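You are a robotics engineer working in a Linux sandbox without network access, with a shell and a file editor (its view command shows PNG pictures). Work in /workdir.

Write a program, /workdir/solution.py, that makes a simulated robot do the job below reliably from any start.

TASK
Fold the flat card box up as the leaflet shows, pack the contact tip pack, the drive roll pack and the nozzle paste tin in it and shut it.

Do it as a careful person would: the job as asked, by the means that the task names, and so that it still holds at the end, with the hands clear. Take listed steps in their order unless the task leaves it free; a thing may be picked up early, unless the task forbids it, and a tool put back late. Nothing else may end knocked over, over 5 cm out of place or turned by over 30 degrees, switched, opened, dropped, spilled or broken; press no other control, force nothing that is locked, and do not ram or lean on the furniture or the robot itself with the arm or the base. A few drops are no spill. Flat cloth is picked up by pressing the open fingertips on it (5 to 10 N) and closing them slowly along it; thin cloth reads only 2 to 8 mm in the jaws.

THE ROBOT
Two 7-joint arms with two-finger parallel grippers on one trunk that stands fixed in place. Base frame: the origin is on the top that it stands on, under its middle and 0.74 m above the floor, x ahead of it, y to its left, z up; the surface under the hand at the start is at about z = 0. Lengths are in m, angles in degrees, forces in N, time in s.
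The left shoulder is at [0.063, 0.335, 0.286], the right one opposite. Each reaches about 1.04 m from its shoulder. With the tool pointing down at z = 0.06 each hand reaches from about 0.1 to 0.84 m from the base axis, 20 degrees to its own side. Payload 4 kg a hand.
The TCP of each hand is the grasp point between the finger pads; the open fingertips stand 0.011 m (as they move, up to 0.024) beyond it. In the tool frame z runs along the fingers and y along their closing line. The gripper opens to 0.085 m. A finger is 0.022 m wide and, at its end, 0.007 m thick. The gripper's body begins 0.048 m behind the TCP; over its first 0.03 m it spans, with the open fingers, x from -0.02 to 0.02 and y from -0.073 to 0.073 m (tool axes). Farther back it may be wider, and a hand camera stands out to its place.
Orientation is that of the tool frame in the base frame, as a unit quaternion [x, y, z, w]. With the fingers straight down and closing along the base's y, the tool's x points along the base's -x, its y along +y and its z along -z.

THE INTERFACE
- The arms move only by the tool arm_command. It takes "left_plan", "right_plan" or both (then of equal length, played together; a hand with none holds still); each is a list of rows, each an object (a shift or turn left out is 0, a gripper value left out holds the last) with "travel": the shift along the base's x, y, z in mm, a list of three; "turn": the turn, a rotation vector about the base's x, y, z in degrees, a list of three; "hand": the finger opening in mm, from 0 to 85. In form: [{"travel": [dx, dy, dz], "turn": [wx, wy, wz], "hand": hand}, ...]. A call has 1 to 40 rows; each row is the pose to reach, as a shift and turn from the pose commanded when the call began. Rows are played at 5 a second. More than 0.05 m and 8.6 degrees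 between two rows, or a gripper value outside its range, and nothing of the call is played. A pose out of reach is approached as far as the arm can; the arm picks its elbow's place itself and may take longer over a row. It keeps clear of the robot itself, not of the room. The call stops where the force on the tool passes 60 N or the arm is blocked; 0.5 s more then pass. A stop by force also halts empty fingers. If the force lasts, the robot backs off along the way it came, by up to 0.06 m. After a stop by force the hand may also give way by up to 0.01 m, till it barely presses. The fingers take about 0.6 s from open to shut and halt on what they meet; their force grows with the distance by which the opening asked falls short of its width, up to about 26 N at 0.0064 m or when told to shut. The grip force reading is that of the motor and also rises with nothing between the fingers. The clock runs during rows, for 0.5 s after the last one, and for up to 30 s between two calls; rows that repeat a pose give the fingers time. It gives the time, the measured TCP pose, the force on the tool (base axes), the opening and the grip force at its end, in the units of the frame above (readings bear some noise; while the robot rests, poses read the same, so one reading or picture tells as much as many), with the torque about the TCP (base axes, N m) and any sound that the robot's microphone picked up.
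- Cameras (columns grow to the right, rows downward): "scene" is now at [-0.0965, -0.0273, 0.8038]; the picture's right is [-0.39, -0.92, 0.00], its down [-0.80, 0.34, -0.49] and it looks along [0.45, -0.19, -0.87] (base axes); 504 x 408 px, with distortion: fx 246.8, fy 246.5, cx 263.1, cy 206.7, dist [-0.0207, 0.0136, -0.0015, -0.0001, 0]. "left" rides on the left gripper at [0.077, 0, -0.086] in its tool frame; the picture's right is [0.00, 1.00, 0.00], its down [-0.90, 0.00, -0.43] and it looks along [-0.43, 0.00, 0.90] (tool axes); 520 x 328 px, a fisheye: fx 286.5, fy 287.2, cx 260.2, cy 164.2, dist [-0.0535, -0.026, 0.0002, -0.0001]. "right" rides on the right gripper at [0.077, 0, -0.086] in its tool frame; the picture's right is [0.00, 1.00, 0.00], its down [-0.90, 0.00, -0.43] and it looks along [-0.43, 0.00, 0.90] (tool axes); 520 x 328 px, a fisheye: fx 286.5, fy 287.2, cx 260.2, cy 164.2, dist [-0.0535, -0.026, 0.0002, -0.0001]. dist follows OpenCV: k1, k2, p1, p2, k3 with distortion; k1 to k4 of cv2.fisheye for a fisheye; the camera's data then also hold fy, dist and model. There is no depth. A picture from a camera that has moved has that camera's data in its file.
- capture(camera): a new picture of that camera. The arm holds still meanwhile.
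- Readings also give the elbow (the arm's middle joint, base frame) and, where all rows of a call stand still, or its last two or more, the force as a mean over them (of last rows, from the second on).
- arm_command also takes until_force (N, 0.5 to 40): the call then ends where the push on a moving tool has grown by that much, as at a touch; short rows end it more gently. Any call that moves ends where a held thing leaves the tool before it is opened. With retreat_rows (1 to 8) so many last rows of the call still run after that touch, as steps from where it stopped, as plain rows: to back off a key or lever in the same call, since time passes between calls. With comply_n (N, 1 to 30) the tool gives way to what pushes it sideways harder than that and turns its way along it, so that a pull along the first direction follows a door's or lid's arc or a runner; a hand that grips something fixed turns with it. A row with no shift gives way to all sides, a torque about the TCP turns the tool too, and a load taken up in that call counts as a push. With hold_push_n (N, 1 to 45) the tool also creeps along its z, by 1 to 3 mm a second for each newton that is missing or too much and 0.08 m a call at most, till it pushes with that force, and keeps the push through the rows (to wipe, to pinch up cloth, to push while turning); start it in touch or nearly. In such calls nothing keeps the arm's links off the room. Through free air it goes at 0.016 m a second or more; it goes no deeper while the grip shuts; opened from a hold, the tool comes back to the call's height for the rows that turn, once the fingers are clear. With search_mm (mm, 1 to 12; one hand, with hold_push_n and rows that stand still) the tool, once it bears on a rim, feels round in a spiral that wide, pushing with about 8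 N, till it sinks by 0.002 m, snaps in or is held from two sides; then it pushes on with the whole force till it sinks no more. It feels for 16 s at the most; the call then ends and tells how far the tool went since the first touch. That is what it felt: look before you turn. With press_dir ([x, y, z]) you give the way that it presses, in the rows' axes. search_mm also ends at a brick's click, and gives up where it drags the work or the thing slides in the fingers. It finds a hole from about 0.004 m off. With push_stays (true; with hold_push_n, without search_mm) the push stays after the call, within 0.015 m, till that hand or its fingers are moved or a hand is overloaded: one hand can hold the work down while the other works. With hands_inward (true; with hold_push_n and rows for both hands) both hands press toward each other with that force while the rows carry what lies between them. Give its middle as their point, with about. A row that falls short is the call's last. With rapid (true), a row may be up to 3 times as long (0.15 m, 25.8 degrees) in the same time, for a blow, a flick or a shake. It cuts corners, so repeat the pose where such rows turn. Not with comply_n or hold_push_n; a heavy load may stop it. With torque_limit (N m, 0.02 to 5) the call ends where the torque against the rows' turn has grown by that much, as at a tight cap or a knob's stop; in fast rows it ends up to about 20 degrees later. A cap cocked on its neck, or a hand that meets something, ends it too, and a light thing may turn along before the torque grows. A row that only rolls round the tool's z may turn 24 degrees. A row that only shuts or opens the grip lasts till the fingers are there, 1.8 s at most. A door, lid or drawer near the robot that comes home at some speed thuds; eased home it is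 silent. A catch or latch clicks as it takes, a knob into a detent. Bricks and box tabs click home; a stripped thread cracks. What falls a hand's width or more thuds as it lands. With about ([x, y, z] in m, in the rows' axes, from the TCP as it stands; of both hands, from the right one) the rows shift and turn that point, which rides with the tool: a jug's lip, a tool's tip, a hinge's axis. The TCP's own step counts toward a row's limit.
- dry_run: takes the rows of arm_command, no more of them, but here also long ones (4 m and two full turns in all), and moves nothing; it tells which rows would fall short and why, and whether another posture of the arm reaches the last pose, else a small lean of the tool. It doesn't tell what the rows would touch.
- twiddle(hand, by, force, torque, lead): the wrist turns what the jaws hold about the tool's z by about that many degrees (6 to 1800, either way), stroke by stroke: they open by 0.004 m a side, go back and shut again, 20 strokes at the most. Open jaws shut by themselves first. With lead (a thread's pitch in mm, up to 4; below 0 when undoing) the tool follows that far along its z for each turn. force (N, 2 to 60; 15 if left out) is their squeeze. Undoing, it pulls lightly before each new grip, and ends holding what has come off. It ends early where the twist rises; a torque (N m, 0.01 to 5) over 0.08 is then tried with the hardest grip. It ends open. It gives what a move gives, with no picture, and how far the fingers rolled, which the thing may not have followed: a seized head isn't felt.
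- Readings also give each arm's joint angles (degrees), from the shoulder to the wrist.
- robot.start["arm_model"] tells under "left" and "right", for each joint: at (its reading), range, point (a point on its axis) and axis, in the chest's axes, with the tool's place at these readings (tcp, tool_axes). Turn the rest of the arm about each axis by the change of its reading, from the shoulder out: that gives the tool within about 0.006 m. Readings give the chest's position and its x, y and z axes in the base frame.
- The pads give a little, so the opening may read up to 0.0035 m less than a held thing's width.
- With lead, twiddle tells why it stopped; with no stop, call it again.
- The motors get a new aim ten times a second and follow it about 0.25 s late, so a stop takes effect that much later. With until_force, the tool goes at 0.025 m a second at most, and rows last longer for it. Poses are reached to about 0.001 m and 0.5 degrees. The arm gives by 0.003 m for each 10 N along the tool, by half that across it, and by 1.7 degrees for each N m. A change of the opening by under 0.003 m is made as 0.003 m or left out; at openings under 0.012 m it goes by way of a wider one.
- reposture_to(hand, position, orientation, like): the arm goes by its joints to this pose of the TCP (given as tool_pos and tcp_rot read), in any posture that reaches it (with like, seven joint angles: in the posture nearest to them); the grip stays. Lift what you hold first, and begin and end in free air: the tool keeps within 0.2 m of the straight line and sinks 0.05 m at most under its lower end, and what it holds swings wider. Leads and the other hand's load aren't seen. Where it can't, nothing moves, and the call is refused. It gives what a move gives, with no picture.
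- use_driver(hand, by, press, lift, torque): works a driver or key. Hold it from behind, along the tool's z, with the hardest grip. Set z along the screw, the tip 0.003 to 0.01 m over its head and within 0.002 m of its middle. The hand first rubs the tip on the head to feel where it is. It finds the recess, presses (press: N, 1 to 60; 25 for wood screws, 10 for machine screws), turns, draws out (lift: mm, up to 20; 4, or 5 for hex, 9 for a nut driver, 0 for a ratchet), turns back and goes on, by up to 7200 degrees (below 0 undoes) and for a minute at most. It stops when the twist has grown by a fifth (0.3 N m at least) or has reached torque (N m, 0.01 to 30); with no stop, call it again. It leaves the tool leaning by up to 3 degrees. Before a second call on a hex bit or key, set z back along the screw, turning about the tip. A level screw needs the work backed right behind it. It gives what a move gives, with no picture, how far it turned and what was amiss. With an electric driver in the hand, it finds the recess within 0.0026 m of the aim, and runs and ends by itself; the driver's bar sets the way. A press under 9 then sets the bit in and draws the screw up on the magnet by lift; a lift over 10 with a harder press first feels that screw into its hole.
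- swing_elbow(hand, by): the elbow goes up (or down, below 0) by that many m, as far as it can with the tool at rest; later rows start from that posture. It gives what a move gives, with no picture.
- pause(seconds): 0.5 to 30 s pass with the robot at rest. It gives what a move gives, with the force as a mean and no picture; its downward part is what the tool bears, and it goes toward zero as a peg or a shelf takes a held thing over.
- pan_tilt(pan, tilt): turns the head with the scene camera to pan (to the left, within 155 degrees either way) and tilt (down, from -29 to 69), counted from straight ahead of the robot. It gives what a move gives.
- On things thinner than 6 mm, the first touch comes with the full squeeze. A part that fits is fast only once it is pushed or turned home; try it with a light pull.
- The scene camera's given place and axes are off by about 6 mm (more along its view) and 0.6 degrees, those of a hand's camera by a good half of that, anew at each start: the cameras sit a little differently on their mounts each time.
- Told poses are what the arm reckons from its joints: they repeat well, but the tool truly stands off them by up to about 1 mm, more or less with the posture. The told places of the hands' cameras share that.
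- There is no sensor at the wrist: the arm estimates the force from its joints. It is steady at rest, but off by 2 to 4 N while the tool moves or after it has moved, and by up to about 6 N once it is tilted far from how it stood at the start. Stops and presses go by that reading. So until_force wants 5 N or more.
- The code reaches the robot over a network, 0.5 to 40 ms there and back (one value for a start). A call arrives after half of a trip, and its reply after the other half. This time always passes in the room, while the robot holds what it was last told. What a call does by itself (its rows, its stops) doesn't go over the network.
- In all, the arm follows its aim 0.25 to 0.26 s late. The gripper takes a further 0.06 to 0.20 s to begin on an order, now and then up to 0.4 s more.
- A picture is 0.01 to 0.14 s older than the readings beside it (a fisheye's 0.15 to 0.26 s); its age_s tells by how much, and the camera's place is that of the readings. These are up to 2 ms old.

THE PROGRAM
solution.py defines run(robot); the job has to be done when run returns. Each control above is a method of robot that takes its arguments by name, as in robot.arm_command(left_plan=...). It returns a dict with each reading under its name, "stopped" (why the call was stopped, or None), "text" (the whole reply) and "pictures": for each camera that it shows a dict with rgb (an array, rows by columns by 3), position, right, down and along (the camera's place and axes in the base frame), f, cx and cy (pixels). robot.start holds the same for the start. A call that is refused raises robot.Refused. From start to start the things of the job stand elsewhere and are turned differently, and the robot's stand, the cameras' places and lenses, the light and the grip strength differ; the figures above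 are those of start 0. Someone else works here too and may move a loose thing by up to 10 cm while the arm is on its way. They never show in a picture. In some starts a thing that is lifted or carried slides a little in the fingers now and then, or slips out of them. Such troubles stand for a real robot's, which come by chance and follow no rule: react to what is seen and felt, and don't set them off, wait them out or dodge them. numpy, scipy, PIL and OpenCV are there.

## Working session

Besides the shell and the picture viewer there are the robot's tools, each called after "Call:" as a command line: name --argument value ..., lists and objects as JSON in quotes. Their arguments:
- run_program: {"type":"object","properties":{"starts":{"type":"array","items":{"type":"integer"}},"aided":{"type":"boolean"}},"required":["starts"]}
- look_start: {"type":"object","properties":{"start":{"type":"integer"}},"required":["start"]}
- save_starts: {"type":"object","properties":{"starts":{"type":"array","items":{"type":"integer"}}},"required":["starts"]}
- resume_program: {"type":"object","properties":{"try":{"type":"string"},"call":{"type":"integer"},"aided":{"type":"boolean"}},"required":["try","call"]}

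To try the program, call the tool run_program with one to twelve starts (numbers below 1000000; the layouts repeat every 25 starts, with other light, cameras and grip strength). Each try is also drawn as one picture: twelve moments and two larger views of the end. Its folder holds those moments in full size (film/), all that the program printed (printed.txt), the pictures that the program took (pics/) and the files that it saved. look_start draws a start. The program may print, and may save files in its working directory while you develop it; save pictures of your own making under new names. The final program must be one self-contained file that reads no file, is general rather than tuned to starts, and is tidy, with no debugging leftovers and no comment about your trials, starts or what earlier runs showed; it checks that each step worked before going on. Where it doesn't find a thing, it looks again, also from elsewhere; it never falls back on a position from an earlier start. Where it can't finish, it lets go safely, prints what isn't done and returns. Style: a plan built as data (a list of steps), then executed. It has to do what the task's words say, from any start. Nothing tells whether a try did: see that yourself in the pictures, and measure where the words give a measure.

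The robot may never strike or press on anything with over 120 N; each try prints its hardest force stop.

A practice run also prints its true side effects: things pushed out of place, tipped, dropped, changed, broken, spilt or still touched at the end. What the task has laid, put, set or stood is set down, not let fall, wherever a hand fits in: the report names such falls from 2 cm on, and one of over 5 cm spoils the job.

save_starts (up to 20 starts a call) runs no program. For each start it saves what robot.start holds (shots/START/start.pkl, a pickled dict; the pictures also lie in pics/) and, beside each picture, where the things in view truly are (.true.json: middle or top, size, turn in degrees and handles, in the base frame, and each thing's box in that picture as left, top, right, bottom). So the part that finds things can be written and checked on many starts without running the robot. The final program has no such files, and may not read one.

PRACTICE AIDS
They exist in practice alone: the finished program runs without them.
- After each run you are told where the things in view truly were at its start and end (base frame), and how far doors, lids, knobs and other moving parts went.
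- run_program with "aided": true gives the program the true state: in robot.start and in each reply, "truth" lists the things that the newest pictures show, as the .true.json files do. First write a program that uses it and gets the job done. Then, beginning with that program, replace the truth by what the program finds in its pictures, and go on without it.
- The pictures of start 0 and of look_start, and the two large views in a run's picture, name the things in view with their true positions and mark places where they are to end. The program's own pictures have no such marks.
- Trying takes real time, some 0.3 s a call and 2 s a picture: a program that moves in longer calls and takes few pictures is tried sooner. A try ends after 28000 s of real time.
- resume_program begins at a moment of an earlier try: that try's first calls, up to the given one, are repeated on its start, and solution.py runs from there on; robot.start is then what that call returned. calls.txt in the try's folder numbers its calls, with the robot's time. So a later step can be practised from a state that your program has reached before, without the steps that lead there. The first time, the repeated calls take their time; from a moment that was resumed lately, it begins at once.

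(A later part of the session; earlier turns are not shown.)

```bash
cd /workdir; cat src/f3_eyes.py src/f2_outline.py
```

```text
# ---------------------------------------------------------------- keeping track of things

HEAD = vec(-120, 0, 800)


class Eyes:
    """Keeps the scene up to date from the cameras."""

    def __init__(self, rig, scene):
        self.rig, self.scene, self.tracker = rig, scene, Tracker(scene)
        self.loose = set()     # creases that have been folded and are free to swing
        self.unseen = {}       # creases that have been worked and not seen since, with their angles before
        self.lost = True       # whether the box has to be looked for afresh
        self.handled = False   # whether it has been handled since the last look
        self.faced, self.panorama = None, []

    def picture(self, camera):
        hiding = {hand: np.r_[:10] if hand == camera else np.r_[:len(BALL_RADII)] for hand in HANDS}
        balls = np.vstack([np.column_stack([self.rig.body(hand), BALL_RADII])[hiding[hand]] for hand in HANDS] + [TRUNK_BALLS])
        balls = np.vstack([balls] + [(*self.rig.aim[hand][:3, 3], 42) for hand in HANDS if self.rig.is_holding(hand)])
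        reply = self.rig.call("capture", camera=camera)
        log_picture(self, camera, reply)
        return View(self.tracker.cameras[camera], reply["pictures"][camera], balls[:, :3], balls[:, 3] + 3)

    def turn_head(self, pan, tilt):
        self.rig.take(self.rig.call("pan_tilt", pan=float(np.clip(pan, -150, 150)), tilt=float(min(tilt, 68))))

    def look(self, point, hands):
        """Pictures from the hands and from the head, which turns toward the point."""
        if self.faced is None or norm(point - self.faced) > 150:
            x, y, z = point - HEAD
            self.turn_head(np.degrees(np.arctan2(y, x)), np.degrees(np.arctan2(-z, np.hypot(x, y))))
            self.faced = point
        self.rig.wait(0.5)
        return [self.picture(camera) for camera in (*hands, "scene")]

    def look_round(self):
        self.faced, self.panorama = None, []
        for pan in (-144, -72, 0, 72, 144):
            self.turn_head(pan, 58)
            self.rig.wait(0.5)
            self.panorama.append(self.picture("scene"))

    def survey(self):
        """Finds the bench, the leaflet, the box and those items that the head can see."""
        scene = self.scene
        self.look_round()
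        if scene.bench is None:
            scene.bench, scene.bench_half = find_bench(self.panorama)
            scene.leaflet = find_leaflet(self.panorama, scene.bench, scene.bench_half - 90, 40)
        self.note_items(self.panorama, [name for name in ITEMS if scene.box is None])
        self.place_box_afresh()

    def sharpen(self):
        """Goes over the first pictures again, once it is known how the cameras sit."""
        self.scene.leaflet = find_leaflet(self.panorama, self.scene.leaflet, (24, 24), 5)
        self.note_items(self.panorama)

    def doubt(self, shift, yaw, expected=()):
        """Takes note that the box has been handled, and of the angles that this was meant to leave."""
        self.handled, self.tracker.spread = True, self.tracker.widened(shift, yaw, dict.fromkeys(self.loose, 3.5))
        for name in expected:
            self.unseen.setdefault(name, self.scene.angles.get(name, 0))
            self.tracker.settle(name, expected[name], 3)
            self.loose.add(name)

    def lock(self, angles):
        """Takes note of creases that are now held at known angles."""
        for name, angle in angles.items():
            self.tracker.settle(name, angle, 0.6)
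            self.unseen.pop(name, None)
            self.loose.discard(name)

    def trial(self, views, box, expected, shift, creases):
        """A fit that begins with a search over the whole range of the creases, given with their earlier angles."""
        guesses = [{**expected, **{name: before + share * (expected[name] - before) for name, before in creases.items()}}
                   for share in np.linspace(1, 0, 9 if creases else 1)]
        angles, leads = max(guesses, key=lambda angles: agreement(views, box, angles) + 2 * CLEAR_LEAD * (angles is guesses[0])), {}
        for name in sorted(creases, key=CREASES.index):
            angles[name], leads[name] = scan_crease(views, box, angles, name, 360)
        spread = self.tracker.widened(shift, shift / 4, {name: 3 if lead > CLEAR_LEAD else 8 for name, lead in leads.items()})
        return self.tracker.fit(views, box, angles, spread), leads

    def trials(self, views, boxes, shifts):
        """Rounds of fits from these places, which take ever less for granted."""
        expected = self.scene.angles
        doubtful = {**{name: expected[name] for name in self.loose}, **self.unseen}
        for shift, creases in [(shift, self.unseen) for shift in shifts] + [(6, doubtful)]:
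            yield [self.trial(views, box, expected, shift, creases) for box in boxes]
        if self.unseen:
            rough = [rough_fit(views, box, expected, list(self.unseen)) for box in boxes]
            yield [self.trial(views, box, angles, 4, {name: angles[name] for name in doubtful}) for box, angles in rough]

    def locate(self, views, boxes, shifts):
        """Takes over the best fit of the box to the views; the box is lost if none matches them."""
        fits = []
        for trials in self.trials(views, boxes, shifts):
            fits += trials
            fit, leads = max(fits, key=lambda trial: trial[0].match - 0.003 * len(trial[1]))
            if fit.match > 0.88:
                break
        self.lost = fit.match < 0.8
        if not self.lost:
            self.tracker.adopt(fit)
            for name in leads:
                angle, lead = scan_crease(views, fit.box, fit.angles, name, 18)
                self.tracker.settle(name, angle, 2 if lead > CLEAR_LEAD else 8)
                if min(lead, leads[name] + 2) > CLEAR_LEAD:
                    self.unseen.pop(name, None)
        log_leads(self, leads, fit)
        log_box(self, f'{len(boxes)}x{len(fits)//len(boxes)}')

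    def place_box_afresh(self):
        """Finds the box in the head's pictures, whichever way round it lies."""
        views = sorted(self.panorama, key=lambda view: -view.at(view.card, bench_points(self.scene, 20)).sum())[:2]
        self.locate(views, find_box(views, self.scene), [12])
        self.handled = True
        if self.lost:
            raise Trouble("the box does not look as it should")

    def watch_box(self, hands, within=np.inf):
        """Sees where the box is and how it is folded; it is a setback if it is not within so much of where it was."""
        before = self.scene.box
        views, self.handled = self.look(apply(before, 60 * Y), hands), False
        self.locate(views, [before], [1.5, 12])
        if self.lost or apart(before, self.scene.box) @ vec(1, 2) > within:
            raise Trouble("the box is not where it was")
        self.check_items(views)
        return views

    def note_items(self, views, names=ITEMS):
        """Looks for the items all over the bench; gives those that it finds."""
        found = {name: find_item(views, self.scene, name, bench_points(self.scene, 8, 14)) for name in names}
        found = {name: frame for name, frame in found.items() if frame is not None}
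        self.scene.items.update(found)
        log_items(self, found)
        return found

    def check_items(self, views):
        """Forgets an item's place if the table is bare there, and looks for it again."""
        for name, frame in list(self.scene.items.items()):
            if max(view.at(-view.kind, apply(frame, item_points(ITEMS[name], -9, 9))).mean() for view in views) > 0.75:
                del self.scene.items[name]
                log('   gone', name)
                self.note_items(views, [name])

    def spot_item(self, name, point, hands):
        return name in self.note_items(self.look(point, hands), [name])

    def watch_item(self, name, hand, within):
        """How the item's place differs from what was known, as a shift and turn; it is a setback if that is much."""
        before = self.scene.items.pop(name)
        if not self.spot_item(name, before[:3, 3], [hand]):
            raise Trouble(f"the {name} is no longer there")
        now = self.scene.items[name]
        spin = 0 if ITEMS[name].round else (yaw_of(now) - yaw_of(before) + 90) % 180 - 90
        if apart(before, now)[0] > within or abs(spin) > 20:
            raise Trouble(f"the {name} is not where it was")
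        return flat_pose(*now[:2, 3], yaw_of(before) + spin) @ np.linalg.inv(before)

    def item_in_box(self, name):
        """The item's frame in the box frame, if it is seen to lie in the box."""
        box = self.scene.box
        found = find_item(self.look(box[:3, 3], HANDS), self.scene, name, apply(box, patch(*[np.arange(-64, 65, 8)] * 2, 17)))
        return None if found is None else np.linalg.inv(box) @ found

    def likely_places(self, name):
        """Where the head saw most of the item's colour, then the middles of the parts of the bench that it did not see bare."""
        scene, spots = self.scene, bench_points(self.scene, 10, 9)
        spots = spots[(scene.distance(spots) > 15) & (scene.inset(spots) > 30)]
        tint = np.max([view.at(item_tint(view, name) * ~blind_pixels(view, scene), spots) for view in self.panorama], 0)
        places = [spots[tint.argmax()]]
        spots = spots[(np.max([view.at(-view.kind, spots) for view in self.panorama], 0) < 0.5) & (scene.box_distance(spots) > 20)][::2]
        while len(spots) and len(places) < 9:
            near = norm(spots[:, None] - spots) < 170
            cluster = near[near.sum(1).argmax()]
            places.append(spots[cluster].mean(0))
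            spots = spots[~cluster]
        return places


# ---------------------------------------------------------------- fitting the box to pictures

CREASES = list(PANELS)[1:]
CLEAR_LEAD = 3     # so many more edge points must speak for one angle than for another
CREASE_RANGES = {"ear": (-75, 135), "front": (0, 93), "top": (0, 99), "inner": (0, 108), "back": (0, 93), "lid": (0, 96)}


def ancestry(name):
    return [name] + ancestry(PANELS[name].parent) if name else []


def rim_samples(spacing):
    """Points along the outlines of the flat panels, the outlines' directions there and the panels' numbers."""
    samples = [(a + (k + 0.5) / count * (b - a), unit(b - a), number)
               for number, panel in enumerate(PANELS.values()) for a, b in zip(panel.outline, np.roll(panel.outline, -1, 0))
               for count in [round(norm(b - a) / spacing)] for k in range(count)]
    return [np.array(column) for column in zip(*samples)]


RIM_POINTS, RIM_DIRECTIONS, RIM_PANELS = rim_samples(10)
RIM_POINTS[(RIM_POINTS[:, 1] == INNER_EDGE) & (np.abs(np.abs(RIM_POINTS[:, 0]) - 48) < 17), 1] -= TAB
RIM_CREASES = np.array([[crease in ancestry(name) for crease in CREASES] for name in PANELS])[RIM_PANELS]
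COARSE_RIMS = [np.linspace(panel.outline, np.roll(panel.outline, -1, 0), 5).reshape(-1, 3) for panel in PANELS.values()]
HINGE_POINTS = np.array([PANELS[name].hinge for name in CREASES])
HINGE_AXES = np.array([np.cross(PANELS[name].out, Z) for name in CREASES])


def rotated(frames, vectors):
    return np.einsum("nij,nj->ni", frames[:, :3, :3], vectors)


def depth_behind(frames, eye, points):
    """How far beyond each point its line of sight first meets a panel."""
    normals = PANEL_PLANES[..., :3] @ np.swapaxes(frames[:, :3, :3], 1, 2)
    closing = (normals @ (points - eye).T).astype(np.float32) + 1e-6
    shares = (PANEL_PLANES[..., 3:] - normals @ (eye - frames[:, :3, 3])[..., None]).astype(np.float32) / closing
    enter, leave = np.where(closing < 0, shares, 0).max(1), np.where(closing > 0, shares, np.inf).min(1)
    return (np.where(enter < leave, enter, np.inf).min(0) - 1) * norm(points - eye)


class Outline:
    """The edges that a box of this place and shape would show in a view."""

    def __init__(self, view, box, angles):
        self.view, self.box, eye = view, box, view.frame[:3, 3]
        self.frames = box @ np.array([frame for name, frame in panel_frames(angles).items() if name])
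        points = rotated(self.frames[RIM_PANELS], RIM_POINTS) + self.frames[RIM_PANELS, :3, 3]
        samples = np.flatnonzero(view.at(view.shown, points) > 0.9)
        across = unit(np.cross(rotated(self.frames[RIM_PANELS[samples]], RIM_DIRECTIONS[samples]), points[samples] - eye))
        self.samples, self.across = np.tile(samples, 2), np.vstack([across, -across])
        facing = np.abs((self.across * self.frames[RIM_PANELS[self.samples], :3, 2]).sum(1, keepdims=True))
        self.points = points[self.samples] + CARD / 2 * facing * self.across
        self.pixel = norm(self.points - eye) / view.lens["f"]
        self.margin = 1.5 + 1.3 * self.pixel
        self.drop = depth_behind(self.frames, eye, self.points + 0.5 * self.across)
        self.free = np.isinf(self.drop)
        beyond = (self.points + (self.margin[:, None] + 1) * self.across)[self.free]
        self.drop[self.free] = depth_behind(self.frames, eye, beyond)
        self.free = np.isinf(self.drop)

    def profiles(self, image, offsets, chosen=slice(None)):
        """What the image holds at these offsets [edge point, n] across the edges."""
        return self.view.at(image, self.points[chosen, None] + offsets[..., None] * self.across[chosen, None])

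    def matches(self):
        """For each edge point, from -1 where the picture contradicts it to 1 where it shows the edge."""
        inner, outer = self.profiles(self.view.kind, self.margin[:, None] * vec(-1, 1)).T
        matches = np.where(self.free, np.minimum(inner, -outer), np.minimum(inner, 0))
        step = ~self.free & (self.drop > 8) & (self.points[:, 2] > 3 * CARD) & (inner > 0.5) & (outer > 0.5)
        contrast = np.ptp(self.profiles(self.view.shade, self.margin[step, None] * np.linspace(-1.2, 0.6, 5), step), axis=1)
        matches[step] = np.clip((contrast - 0.15) / 0.15, -0.7, 1)
        return matches

    def levers(self):
        """How far each edge point moves across itself for a unit change of the box's place, its angles and the camera's mount."""
        camera, points, across = self.view.frame, self.points, self.across
        hinges = rotated(self.frames[1:], HINGE_POINTS) + self.frames[1:, :3, 3]
        folds = (np.cross(points[:, None] - hinges, across[:, None]) * rotated(self.frames[1:], HINGE_AXES)).sum(-1)
        return np.column_stack([across[:, :2], np.radians(np.cross(points - self.box[:3, 3], across)[:, 2]),
                                np.radians(folds) * RIM_CREASES[self.samples], -across @ camera[:3, :3],
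                                -np.radians(np.cross(points - camera[:3, 3], across) @ camera[:3, :3])])

    def misses(self, reach):
        """The points of the silhouette near which card gives way to table, and how far outside them it does."""
        chosen = np.flatnonzero(self.free)
        offsets = reach[chosen, None] * np.linspace(-1, 1, 41)
        warmth = self.profiles(self.view.warmth, offsets, chosen) - 0.13
        crossing = (warmth[:, :-1] > 0) & (warmth[:, 1:] <= 0)
        share = warmth[:, :-1] / np.where(crossing, -np.diff(warmth), np.inf)
        found = np.where(crossing, offsets[:, :-1] + share * np.diff(offsets), 999)
        found = found[np.arange(len(found)), np.abs(found).argmin(1)]
        chosen, found = chosen[found < 999], found[found < 999]
        inner, outer = self.profiles(self.view.kind, found[:, None] + self.margin[chosen, None] * vec(-1, 1), chosen).T
        clean = (inner > 0.5) & (outer < -0.5)
        return chosen[clean], found[clean]


def agreement(views, box, angles):
    return sum(Outline(view, box, angles).matches().sum() for view in views)


def silhouette_match(views, box, angles):
    """The share of the box's silhouette that is where it should be, of all that can be checked."""
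    matches = np.concatenate([outline.matches()[outline.free] for outline in (Outline(view, box, angles) for view in views)])
    return (matches > 0.3).sum() / ((np.abs(matches) > 0.3).sum() + 3)


def crease_range(name):
    return CREASE_RANGES.get(name[0] if isinstance(name, tuple) else name, (0, 135))


def rough_fit(views, box, angles, creases):
    """The place nearby and the angles of these creases with which the box covers most card and least of anything else."""
    evidence = [(view.card * 1.0 - (view.table | ((np.abs(view.warmth) < 0.15) & (view.light > 0.3)))) * view.shown for view in views]

    def state(values):
        return box @ flat_pose(*values[:3]), {**angles, **dict(zip(creases, values[3:]))}

    def misfit(values):
        place, shape = state(values)
        rims = [apply(place @ frame, rim) for frame, rim in zip(list(panel_frames(shape).values())[1:], COARSE_RIMS)]
        return -sum(image[view.covered(rims)].sum() for view, image in zip(views, evidence))

    bounds = [(-40, 40), (-40, 40), (-12, 12), *map(crease_range, creases)]
    return state(optimize.differential_evolution(misfit, bounds, popsize=5, maxiter=30, tol=0, polish=False, seed=0).x)


def scan_crease(views, box, angles, name, reach):
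    """The angle of one crease that agrees best with the views, and by how much it beats clearly different ones.

    The angle given stands unless the views speak against it."""
    low, high = crease_range(name)
    trials = np.arange(low, high + 1, 3.)
    trials = trials[np.abs(trials - angles[name]) <= reach]
    scores = ndimage.gaussian_filter1d([agreement(views, box, {**angles, name: angle}) for angle in trials], 0.6, mode="nearest")
    chances = scores - CLEAR_LEAD * np.minimum(np.abs(trials - angles[name]) / 15, 1)
    off = np.abs(trials - trials[chances.argmax()])
    return (np.average(trials[off < 7], weights=np.exp((chances[off < 7] - chances.max()) / 3)),
            scores[off < 7].max() - scores[off > 13].max(initial=-99))


def small_move(change):
    return pose(change[:3], Rotation.from_rotvec(np.radians(change[3:])).as_matrix())


@dataclass
class Fit:
    match: float
    box: np.ndarray
    angles: dict
    spread: np.ndarray
    change: np.ndarray


class Tracker:
    """An iterated Kalman filter for the box's place, its crease angles and how the cameras sit on their mounts."""
    MOUNT_ERRORS = {"scene": (6, 0.6), "left": (3, 0.35), "right": (3, 0.35)}
    PICTURE_ERRORS = np.repeat((0.6, 0.1), 3)
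    BOX = 3 + len(CREASES)

    def __init__(self, scene):
        self.scene = scene
        self.cameras = {name: Camera(self.BOX + 6 * k + np.arange(6)) for k, name in enumerate(self.MOUNT_ERRORS)}
        self.spread = np.diag(np.r_[np.full(self.BOX, 0.1), np.repeat(list(self.MOUNT_ERRORS.values()), 3)] ** 2)

    def widened(self, shift, yaw, creases):
        """The spread, with more doubt about the box's place and about some creases."""
        errors = np.r_[shift, shift, yaw, [creases.get(name, 0) for name in CREASES]]
        return self.spread + np.diag(np.pad(errors, (0, len(self.spread) - self.BOX)) ** 2)

    def settle(self, name, angle, error):
        k = 3 + CREASES.index(name)
        self.spread[k], self.spread[:, k] = 0, 0
        self.scene.angles[name], self.spread[k, k] = angle, error ** 2

    def place_error(self):
        return np.sqrt(np.diag(self.spread)[:3] @ vec(1, 1, 4))

    def fit(self, views, first_box, first_angles, first_spread):
        """Fits all to the silhouettes, from a first guess."""
        size, box, angles = len(first_spread), first_box, first_angles
        prior = linalg.block_diag(first_spread, np.diag(np.tile(self.PICTURE_ERRORS, len(views)) ** 2))
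        spread, change = prior, np.zeros(len(prior))
        for narrowing in (1, 0.7, 0.45, 0.25, 0.1, 0, 0):
            information = np.linalg.inv(prior)
            pull = -information @ change
            for k, view in enumerate(views):
                outline, columns = Outline(view, box, angles), np.r_[:self.BOX, view.camera.columns, size + 6 * k + np.arange(6)]
                levers = np.zeros((len(outline.points), len(prior)))
                levers[:, columns] = outline.levers()[:, np.r_[:self.BOX + 6, -6:0]]
                unsure = np.sqrt(((levers @ (spread + narrowing ** 2 * prior)) * levers).sum(1))
                chosen, misses = outline.misses(outline.margin + 2.5 * unsure)
                levers, noise = levers[chosen], np.hypot(0.5, 0.3 * outline.pixel[chosen])
                weights = 1 / (noise ** 2 * (1 + len(chosen) / 25) * (1 + (misses / (1.5 * noise + unsure[chosen])) ** 2) ** 2)
                information = information + levers.T * weights @ levers
                pull += levers.T @ (weights * misses)
            spread = np.linalg.inv(information)
            change += spread @ pull
            box = shifted(first_box @ flat_pose(0, 0, change[2]), [*change[:2], 0])
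            angles = {name: first_angles.get(name, 0) + step for name, step in zip(CREASES, change[3:])}
            for view, own in zip(views, change[size:].reshape(-1, 6)):
                view.trim = small_move(change[view.camera.columns] + own)
        match = silhouette_match(views, box, angles)
        for view in views:
            view.trim = np.eye(4)
        log_fit(self, match, change)
        return Fit(match, box, angles, spread[:size, :size], change)

    def adopt(self, fit):
        self.scene.box, self.scene.angles, self.spread = fit.box, fit.angles, fit.spread
        for camera in self.cameras.values():
            camera.mount = camera.mount @ small_move(fit.change[camera.columns])
```

```bash
cd /workdir && ls && ls src dev && wc -l src/* && cat dev/mk.sh
```

```text
dev
log.txt
pics
runs
shots
solution.py
src
src_v1
src_v2
start0
dev:
aided.py
allmock.sh
base.py
base_old.py
cam.py
cb.py
cl.py
close1.py
colors.py
debug.py
e.py
e2.py
fitk.py
full.py
g.py
kin.py
kin0.py
leaflets.txt
lib0.py
load.py
mk.sh
mk1.sh
mock.py
mosaic.py
near.py
ops.py
proto.py
sheet.py
sub.py
t_gap.py
t_go.py
t_item.py
t_look.py
t_mask.py
t_path.py
t_rect.py
t_ref.py
t_scatter.py
t_start.py
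t_survey.py
t_tint.py
t_track.py
tr.py

src:
a_geometry.py
b_arm.py
c_world.py
d_plan.py
e_rig.py
f1_view.py
f2_outline.py
f3_eyes.py
g_ops.py
h_cell.py
i_steps.py
   143 src/a_geometry.py
   103 src/b_arm.py
   140 src/c_world.py
   318 src/d_plan.py
   166 src/e_rig.py
   208 src/f1_view.py
   214 src/f2_outline.py
   181 src/f3_eyes.py
   355 src/g_ops.py
   178 src/h_cell.py
   358 src/i_steps.py
  2364 total
#!/bin/bash
# dev build (real eyes, logs errors against truth when aided): dev/mk.sh [extra files]
cd /workdir; cat src/[a-i]*.py dev/debug.py "$@" > solution.py
```

```bash
cd /workdir && cat src/i_steps.py
```

```text
# ---------------------------------------------------------------- the steps

FLOOR_SPOTS = (-50, -25, 0, 25, 50)
LID_FOOTING = np.array([(-50, 150, 0), (50, 150, 0), (-50, 265, 0), (50, 265, 0)], float)


class Fold:
    """A step that folds part of the box with one hand while the other holds the box down."""
    press = 34
    result, accepted = {}, {}

    def __init__(self):
        self.jobs = {}

    def job(self, shape, scene):
        key = frozenset(shape.items())
        if key not in self.jobs:
            self.jobs[key] = self.make_job(shape)
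        return self.jobs[key]

    def crowding(self, scene):
        return {name for name, frame in scene.items.items() if apart(frame, scene.box)[0] < 420}

    def perform(self, cell, choice):
        cell.take_hold(choice, self.press)
        try:
            self.act(cell, choice.work, choice.hold)
        finally:
            cell.let_go()
            cell.eyes.doubt(shift=3, yaw=1.5, expected=self.result)

    def set_ajar(self, cell, work, creases, crease, length, lift, enough):
        """Tips a panel up till it is seen to stand far enough off the table; the last of the creases is its own."""
        for _ in range(4):
            angles = {name: cell.scene.angles.get(name, 0) for name in creases}
            angle = sum(angles.values())
            if angle >= enough:
                return
            tip_up(cell.rig, work.hand, Stroke(work, cell.scene.box), crease, length, angle * (angle > 5), lift)
            cell.eyes.doubt(shift=2, yaw=1, expected={**angles, creases[-1]: enough + 8})
            cell.eyes.watch_box(HANDS, within=12)
        raise Trouble("the finger keeps slipping off the card's edge")

    def is_done(self, cell):
        cell.inspect(self.accepted)
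        return all(low <= cell.scene.angles.get(name, 0) <= high for name, (low, high) in self.accepted.items())


class RaiseSide(Fold):
    def __init__(self, sx):
        super().__init__()
        self.panel, self.ears = ("side", sx), [("ear", sx, sy) for sy in (1, -1)]
        self.result = {self.panel: 90, **dict.fromkeys(self.ears, -38)}
        self.accepted = {self.panel: (84, 102)}

    def __str__(self):
        return f"raise the {'right' if self.panel[1] > 0 else 'left'} side"

    def make_job(self, shape):
        states = [{**shape, self.panel: side, **dict.fromkeys(self.ears, ear)}
                  for side, ear in ((10, 0), (25, 0), (45, 0), (90, 0), (115, 0), (140, 0), (155, -60), (120, -30), (90, -30))]
        return Job(lifting_ways(self.panel, WALL_HEIGHT, (0, -30, 30), [(10, 35), (-22, 22), (30, 80)]),
                   holding_ways(FLOOR_SPOTS, (-30, 0, 30), states), states)

    def act(self, cell, work, hold):
        self.set_ajar(cell, work, [self.panel], 0, WALL_HEIGHT, 70, 20)
        fold_over(cell.rig, work.hand, Stroke(work, cell.scene.box), WALL_HEIGHT, 159, 5)


class FoldEar(Fold):
    def __init__(self, sx, sy):
        super().__init__()
        self.panel = ("ear", sx, sy)
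        self.result, self.accepted = {self.panel: 90}, {self.panel: (80, 115)}

    def __str__(self):
        return f"fold the {'right' if self.panel[1] > 0 else 'left'} {'back' if self.panel[2] > 0 else 'front'} ear in"

    def make_job(self, shape):
        states = [{**shape, self.panel: angle} for angle in (-28, 0, 45, 90, 130, 170)]
        return Job(ear_ways(*self.panel[1:]), holding_ways(FLOOR_SPOTS, (-45, 0, 45), states), states)

    def act(self, cell, work, hold):
        fold_ear(cell.rig, work.hand, work, cell.scene.box)


class RollFront(Fold):
    result = {"front": 89.5, "top": 81.5, "inner": 97.5}
    accepted = {"front": (84, 96), "top": (70, 110), "inner": (75, 110)}

    def __str__(self):
        return "roll the front wall over the ears and lock it"

    def make_job(self, shape):
        states = [{**shape, "front": front, "top": top, "inner": top} for front, top in ((0, 6), (12, 15), (45, 10), (90, 0), (90, 25), (90, 45), (90, 70))]
        keys = [(60, 70), (-20, 85), (68, 24, 24), (0, 58, 24), (-5, 20, -13), (-3, 85)]
        return Job(lifting_ways("front", -INNER_EDGE - WALL_Y, (0, -15, 15), keys, 50),
                   holding_ways((-25, 0, 25), (0, 25, 45), states), states)

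    def act(self, cell, work, hold):
        if cell.scene.angles.get("front", 0) < 32:
            self.set_ajar(cell, work, list(self.result), -INNER_EDGE - WALL_Y - 55, 55, 84, 30)
            swing_front(cell.rig, work.hand, Stroke(work, cell.scene.box))
        iron_top(cell.rig, work.hand, Stroke(work, cell.scene.box))
        if lock_front(cell.rig, work.hand, Stroke(work, cell.scene.box)):
            self.accepted = {"front": self.accepted["front"]}

    def is_done(self, cell):
        if super().is_done(cell):
            cell.eyes.lock({**dict.fromkeys(cell.shape, 90), **self.result})
            return True
        return False


class CreaseBack(Fold):
    result = {"back": 6, "lid": 9, "flap": 42}
    accepted = {"flap": (20, 75)}
    raised = False

    def __str__(self):
        return "fold the back wall up and lay the lid back"

    def make_job(self, shape):
        creases = ((0, 0), (14, 56), (52, 39), (90, 22), (55, 18))
        states = [{**shape, "back": back, "lid": lid, "flap": 90 - back - lid} for back, lid in creases + ((7, 9), (0, 26), (30, 15))]
        keys = [tuple(lid_point(back, lid, FLAP_Y - LID_Y) + (-4, 22)) for back, lid in creases]
        return Job(lifting_ways("back", FLAP_Y + TUCK - WALL_Y, (0, -25, 25), keys, 50),
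                   holding_ways((-25, 0, 25), (-25, 0, 25), states), states, LID_FOOTING)

    def act(self, cell, work, hold):
        raise_back(cell.rig, work.hand, PadStroke(work, cell.scene.box))
        self.raised = True

    def is_done(self, cell):
        return self.raised and super().is_done(cell)


class FoldLidEdge(Fold):
    """Folds a wing or the flap, with the lid pressed flat."""

    def __init__(self, name, panel, slides, overfold, rest, accepted):
        super().__init__()
        self.panel, self.name, self.slides, self.overfold = panel, name, slides, overfold
        self.result, self.accepted = {panel: rest}, {panel: accepted}

    def __str__(self):
        return self.name

    def make_job(self, shape):
        states = [{**shape, "back": 0, "lid": 0, self.panel: angle} for angle in np.linspace(15, self.overfold, 5)]
        return Job(lifting_ways(self.panel, TUCK, self.slides, [(10, 30), (-22, 18), (30, 80)]),
                   holding_ways(FLOOR_SPOTS, (170, 185, 200, 220), states), states, LID_FOOTING)

    def act(self, cell, work, hold):
        self.set_ajar(cell, work, [self.panel], 0, TUCK, 70, 20)
        fold_over(cell.rig, work.hand, Stroke(work, cell.scene.box), TUCK, self.overfold, 5)


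class ShutLid(Fold):
    press = 9
    result = {"back": 89, "lid": 92, "flap": 87}
    accepted = {"back": (84, 96), "lid": (85, 100)}

    def __str__(self):
        return "shut the lid and tuck it in"

    def make_job(self, shape):
        creases = ((7, 9), (30, 25), (50, 35), (72, 40), (90, 90))
        return Job(pushing_ways(), tucking_ways(), [{**shape, "back": back, "lid": lid} for back, lid in creases])

    def act(self, cell, work, hold):
        shut_lid(cell.rig, work.hand, Stroke(work, cell.scene.box), Stroke(hold, cell.scene.box))
        cell.rig.nudge(work.hand, 60 * Z)


class Carry:
    """A step that takes an item from one place to another."""
    result = {}

    def __init__(self, name):
        self.name = name

    def perform(self, cell, choice):
        pick, place = choice.work, choice.work.detail["place"]
        self.pick_up(cell, pick)
        try:
            cell.rig.nudge(pick.hand, 80 * Z, carrying=True)
            cell.go(place)
            self.deliver(cell, place)
        except Trouble:
            if self.is_held(cell.rig, pick.hand):
                self.put_back(cell, pick)
            raise

    def put_back(self, cell, pick):
        with suppress(Trouble):
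            cell.go(pick)
        cell.rig.nudge(pick.hand, -cell.rig.aim[pick.hand][2, 3] * Z, step=6, until_force=6)
        cell.rig.grip(pick.hand, pick.opening)

    def is_held(self, rig, hand):
        return abs(rig.opening(hand) - ITEMS[self.name].size[1]) < 8

    def pick_up(self, cell, pick):
        rig = cell.rig
        cell.go(pick)
        rig.grip(pick.hand, pick.opening)
        above, down = cell.eyes.watch_item(self.name, pick.hand, within=25) @ pick.poses
        rig.move(pick.hand, above, shifted(down, 30 * Z))
        rig.move(pick.hand, down, step=8, until_force=8)
        if rig.aim[pick.hand][2, 3] < down[2, 3] + 5:
            rig.grip(pick.hand, 0)
        del cell.scene.items[self.name]
        if not self.is_held(rig, pick.hand):
            rig.grip(pick.hand, pick.opening)
            raise Trouble(f"the fingers did not close on the {self.name}")

    def set_down(self, rig, hand, poses, opening, leeway):
        above, down = poses
        rig.move(hand, above, carrying=True)
        if self.is_held(rig, hand):
            rig.move(hand, shifted(down, -1.5 * Z), step=6, until_force=6)
        if not self.is_held(rig, hand):
            raise Trouble(f"the {self.name} slipped out of the fingers")
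        if rig.aim[hand][2, 3] > down[2, 3] + leeway:
            raise Trouble(f"the {self.name} met something on its way down")
        log('   placed', rig.opening(hand), rig.force(hand), rig.measured(hand)[:3, 3] - down[:3, 3])
        rig.grip(hand, opening)
        rig.move(hand, above)


class Pack(Carry):
    def __init__(self, name, slot):
        super().__init__(name)
        self.slot = pose([*slot, CARD], turn(Z, 90))

    def __str__(self):
        return f"pack the {self.name}"

    def job(self, shape, scene):
        return PackingJob(self.name, [(self.slot, 0)], shape, scene)

    def crowding(self, scene):
        return {name for name, frame in scene.items.items() if apart(frame, scene.items[self.name])[0] < 100} - {self.name}

    def deliver(self, cell, place):
        cell.eyes.watch_box([place.hand], within=12)
        self.set_down(cell.rig, place.hand, cell.scene.box @ place.poses, place.opening, 24)
        cell.packed[self.name] = place.detail["item"]
        cell.eyes.doubt(shift=2, yaw=1)

    def is_done(self, cell):
        way = None
        for _ in range(3 if self.name in cell.packed else 0):
            found = cell.eyes.item_in_box(self.name)
            if found is not None:
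                log('   in box', found[:2, 3], round(yaw_of(found)))
                cell.packed[self.name] = found
                return True
            way = cell.view(cell.scene.box[:3, 3], 270, unlike=way)
        cell.packed.pop(self.name, None)
        return False


class SetAside(Carry):
    """Moves an item that leaves too little room for the work on the box."""

    def __str__(self):
        return f"set the {self.name} aside"

    def crowding(self, scene):
        return set()

    def job(self, shape, scene):
        spots = bench_points(scene, 60)
        spots = spots[(scene.inset(spots) > 70) & (scene.distance(spots + 20 * Z) > 90) & (norm(spots - scene.box[:3, 3]) > 500)]
        axes = scene.items[self.name][:3, :3]
        places = [(np.linalg.inv(scene.box) @ pose(spot, axes), norm(spot - scene.items[self.name][:3, 3]) / 2000) for spot in spots]
        job = PackingJob(self.name, places, shape, scene)
        job.moves_with_box = False
        return job

    def deliver(self, cell, place):
        self.set_down(cell.rig, place.hand, cell.scene.box @ place.poses, place.opening, 8)
        cell.scene.items[self.name] = cell.scene.box @ place.detail["item"]

    def is_done(self, cell):
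        return self.name in cell.scene.items


def make_plan():
    """The stages in the leaflet's order. The steps of one stage may be done in any order."""
    return [
        [RaiseSide(sx) for sx in (1, -1)],
        [FoldEar(sx, sy) for sx in (1, -1) for sy in (1, -1)],
        [RollFront()],
        [FoldLidEdge("bend the lid's flap up as a handle", "flap", (0, -25, 25), 94, 48, (36, 80))],
        [CreaseBack()],
        [FoldLidEdge("fold the lid's right wing", ("wing", 1), (20, 0), 161, 92, (86, 105)),
         FoldLidEdge("fold the lid's left wing", ("wing", -1), (-20, 0), 161, 92, (86, 105)),
         FoldLidEdge("fold the lid's flap", "flap", (0, -25, 25), 120, 65, (58, 76))],
        [Pack("contact tip pack", (-30, -25))],
        [Pack("drive roll pack", (30, -18))],
        [Pack("nozzle paste tin", (-24, 41))],
        [ShutLid()]]


def next_step(cell, plan, unmoved):
    """The step to do now and how. Items that leave no room for it are first set aside, each once at the most."""
    while True:
        crowding = plan[0][0].crowding(cell.scene) & unmoved
        step, choice = cell.prepare(plan[0], plan[1] if len(plan) > 1 else [], bool(crowding))
        if choice.work:
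            return step, choice
        if crowding:
            plan.insert(0, [SetAside(name) for name in sorted(crowding)])
            unmoved -= crowding
        elif isinstance(step, SetAside):
            del plan[0]
        else:
            raise Trouble(f"the hands cannot get into place to {step}")


MOST_ATTEMPTS = 9


def execute(cell, plan):
    """Works through the plan, taking each step out of it once it is seen to be done."""
    attempts, step, unmoved = 0, None, set(ITEMS)
    while plan and attempts <= MOST_ATTEMPTS:
        save_state(cell, plan)
        try:
            cell.take_stock()
            if step in plan[0] and step.is_done(cell):
                print(f"Done: {step}", cell.rig.reading['clock'], cpu())
                cell.shape.update(step.result)
                plan[0].remove(step)
                plan[:], attempts = [stage for stage in plan if stage], 0
                continue
            if attempts < MOST_ATTEMPTS:
                if step in plan[0]:
                    print(f"Once more: {step}")
                step, choice = next_step(cell, plan, unmoved)
                step.perform(cell, choice)
        except Trouble as trouble:
            print(f"Setback: {trouble}")
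            cell.let_go()
        attempts += 1


def run(robot):
    cell, plan = Cell(robot), make_plan()
    execute(cell, plan)
    with suppress(Trouble):
        cell.stand_clear()
    for stage in plan:
        for step in stage:
            print(f"Not done: {step}")
```

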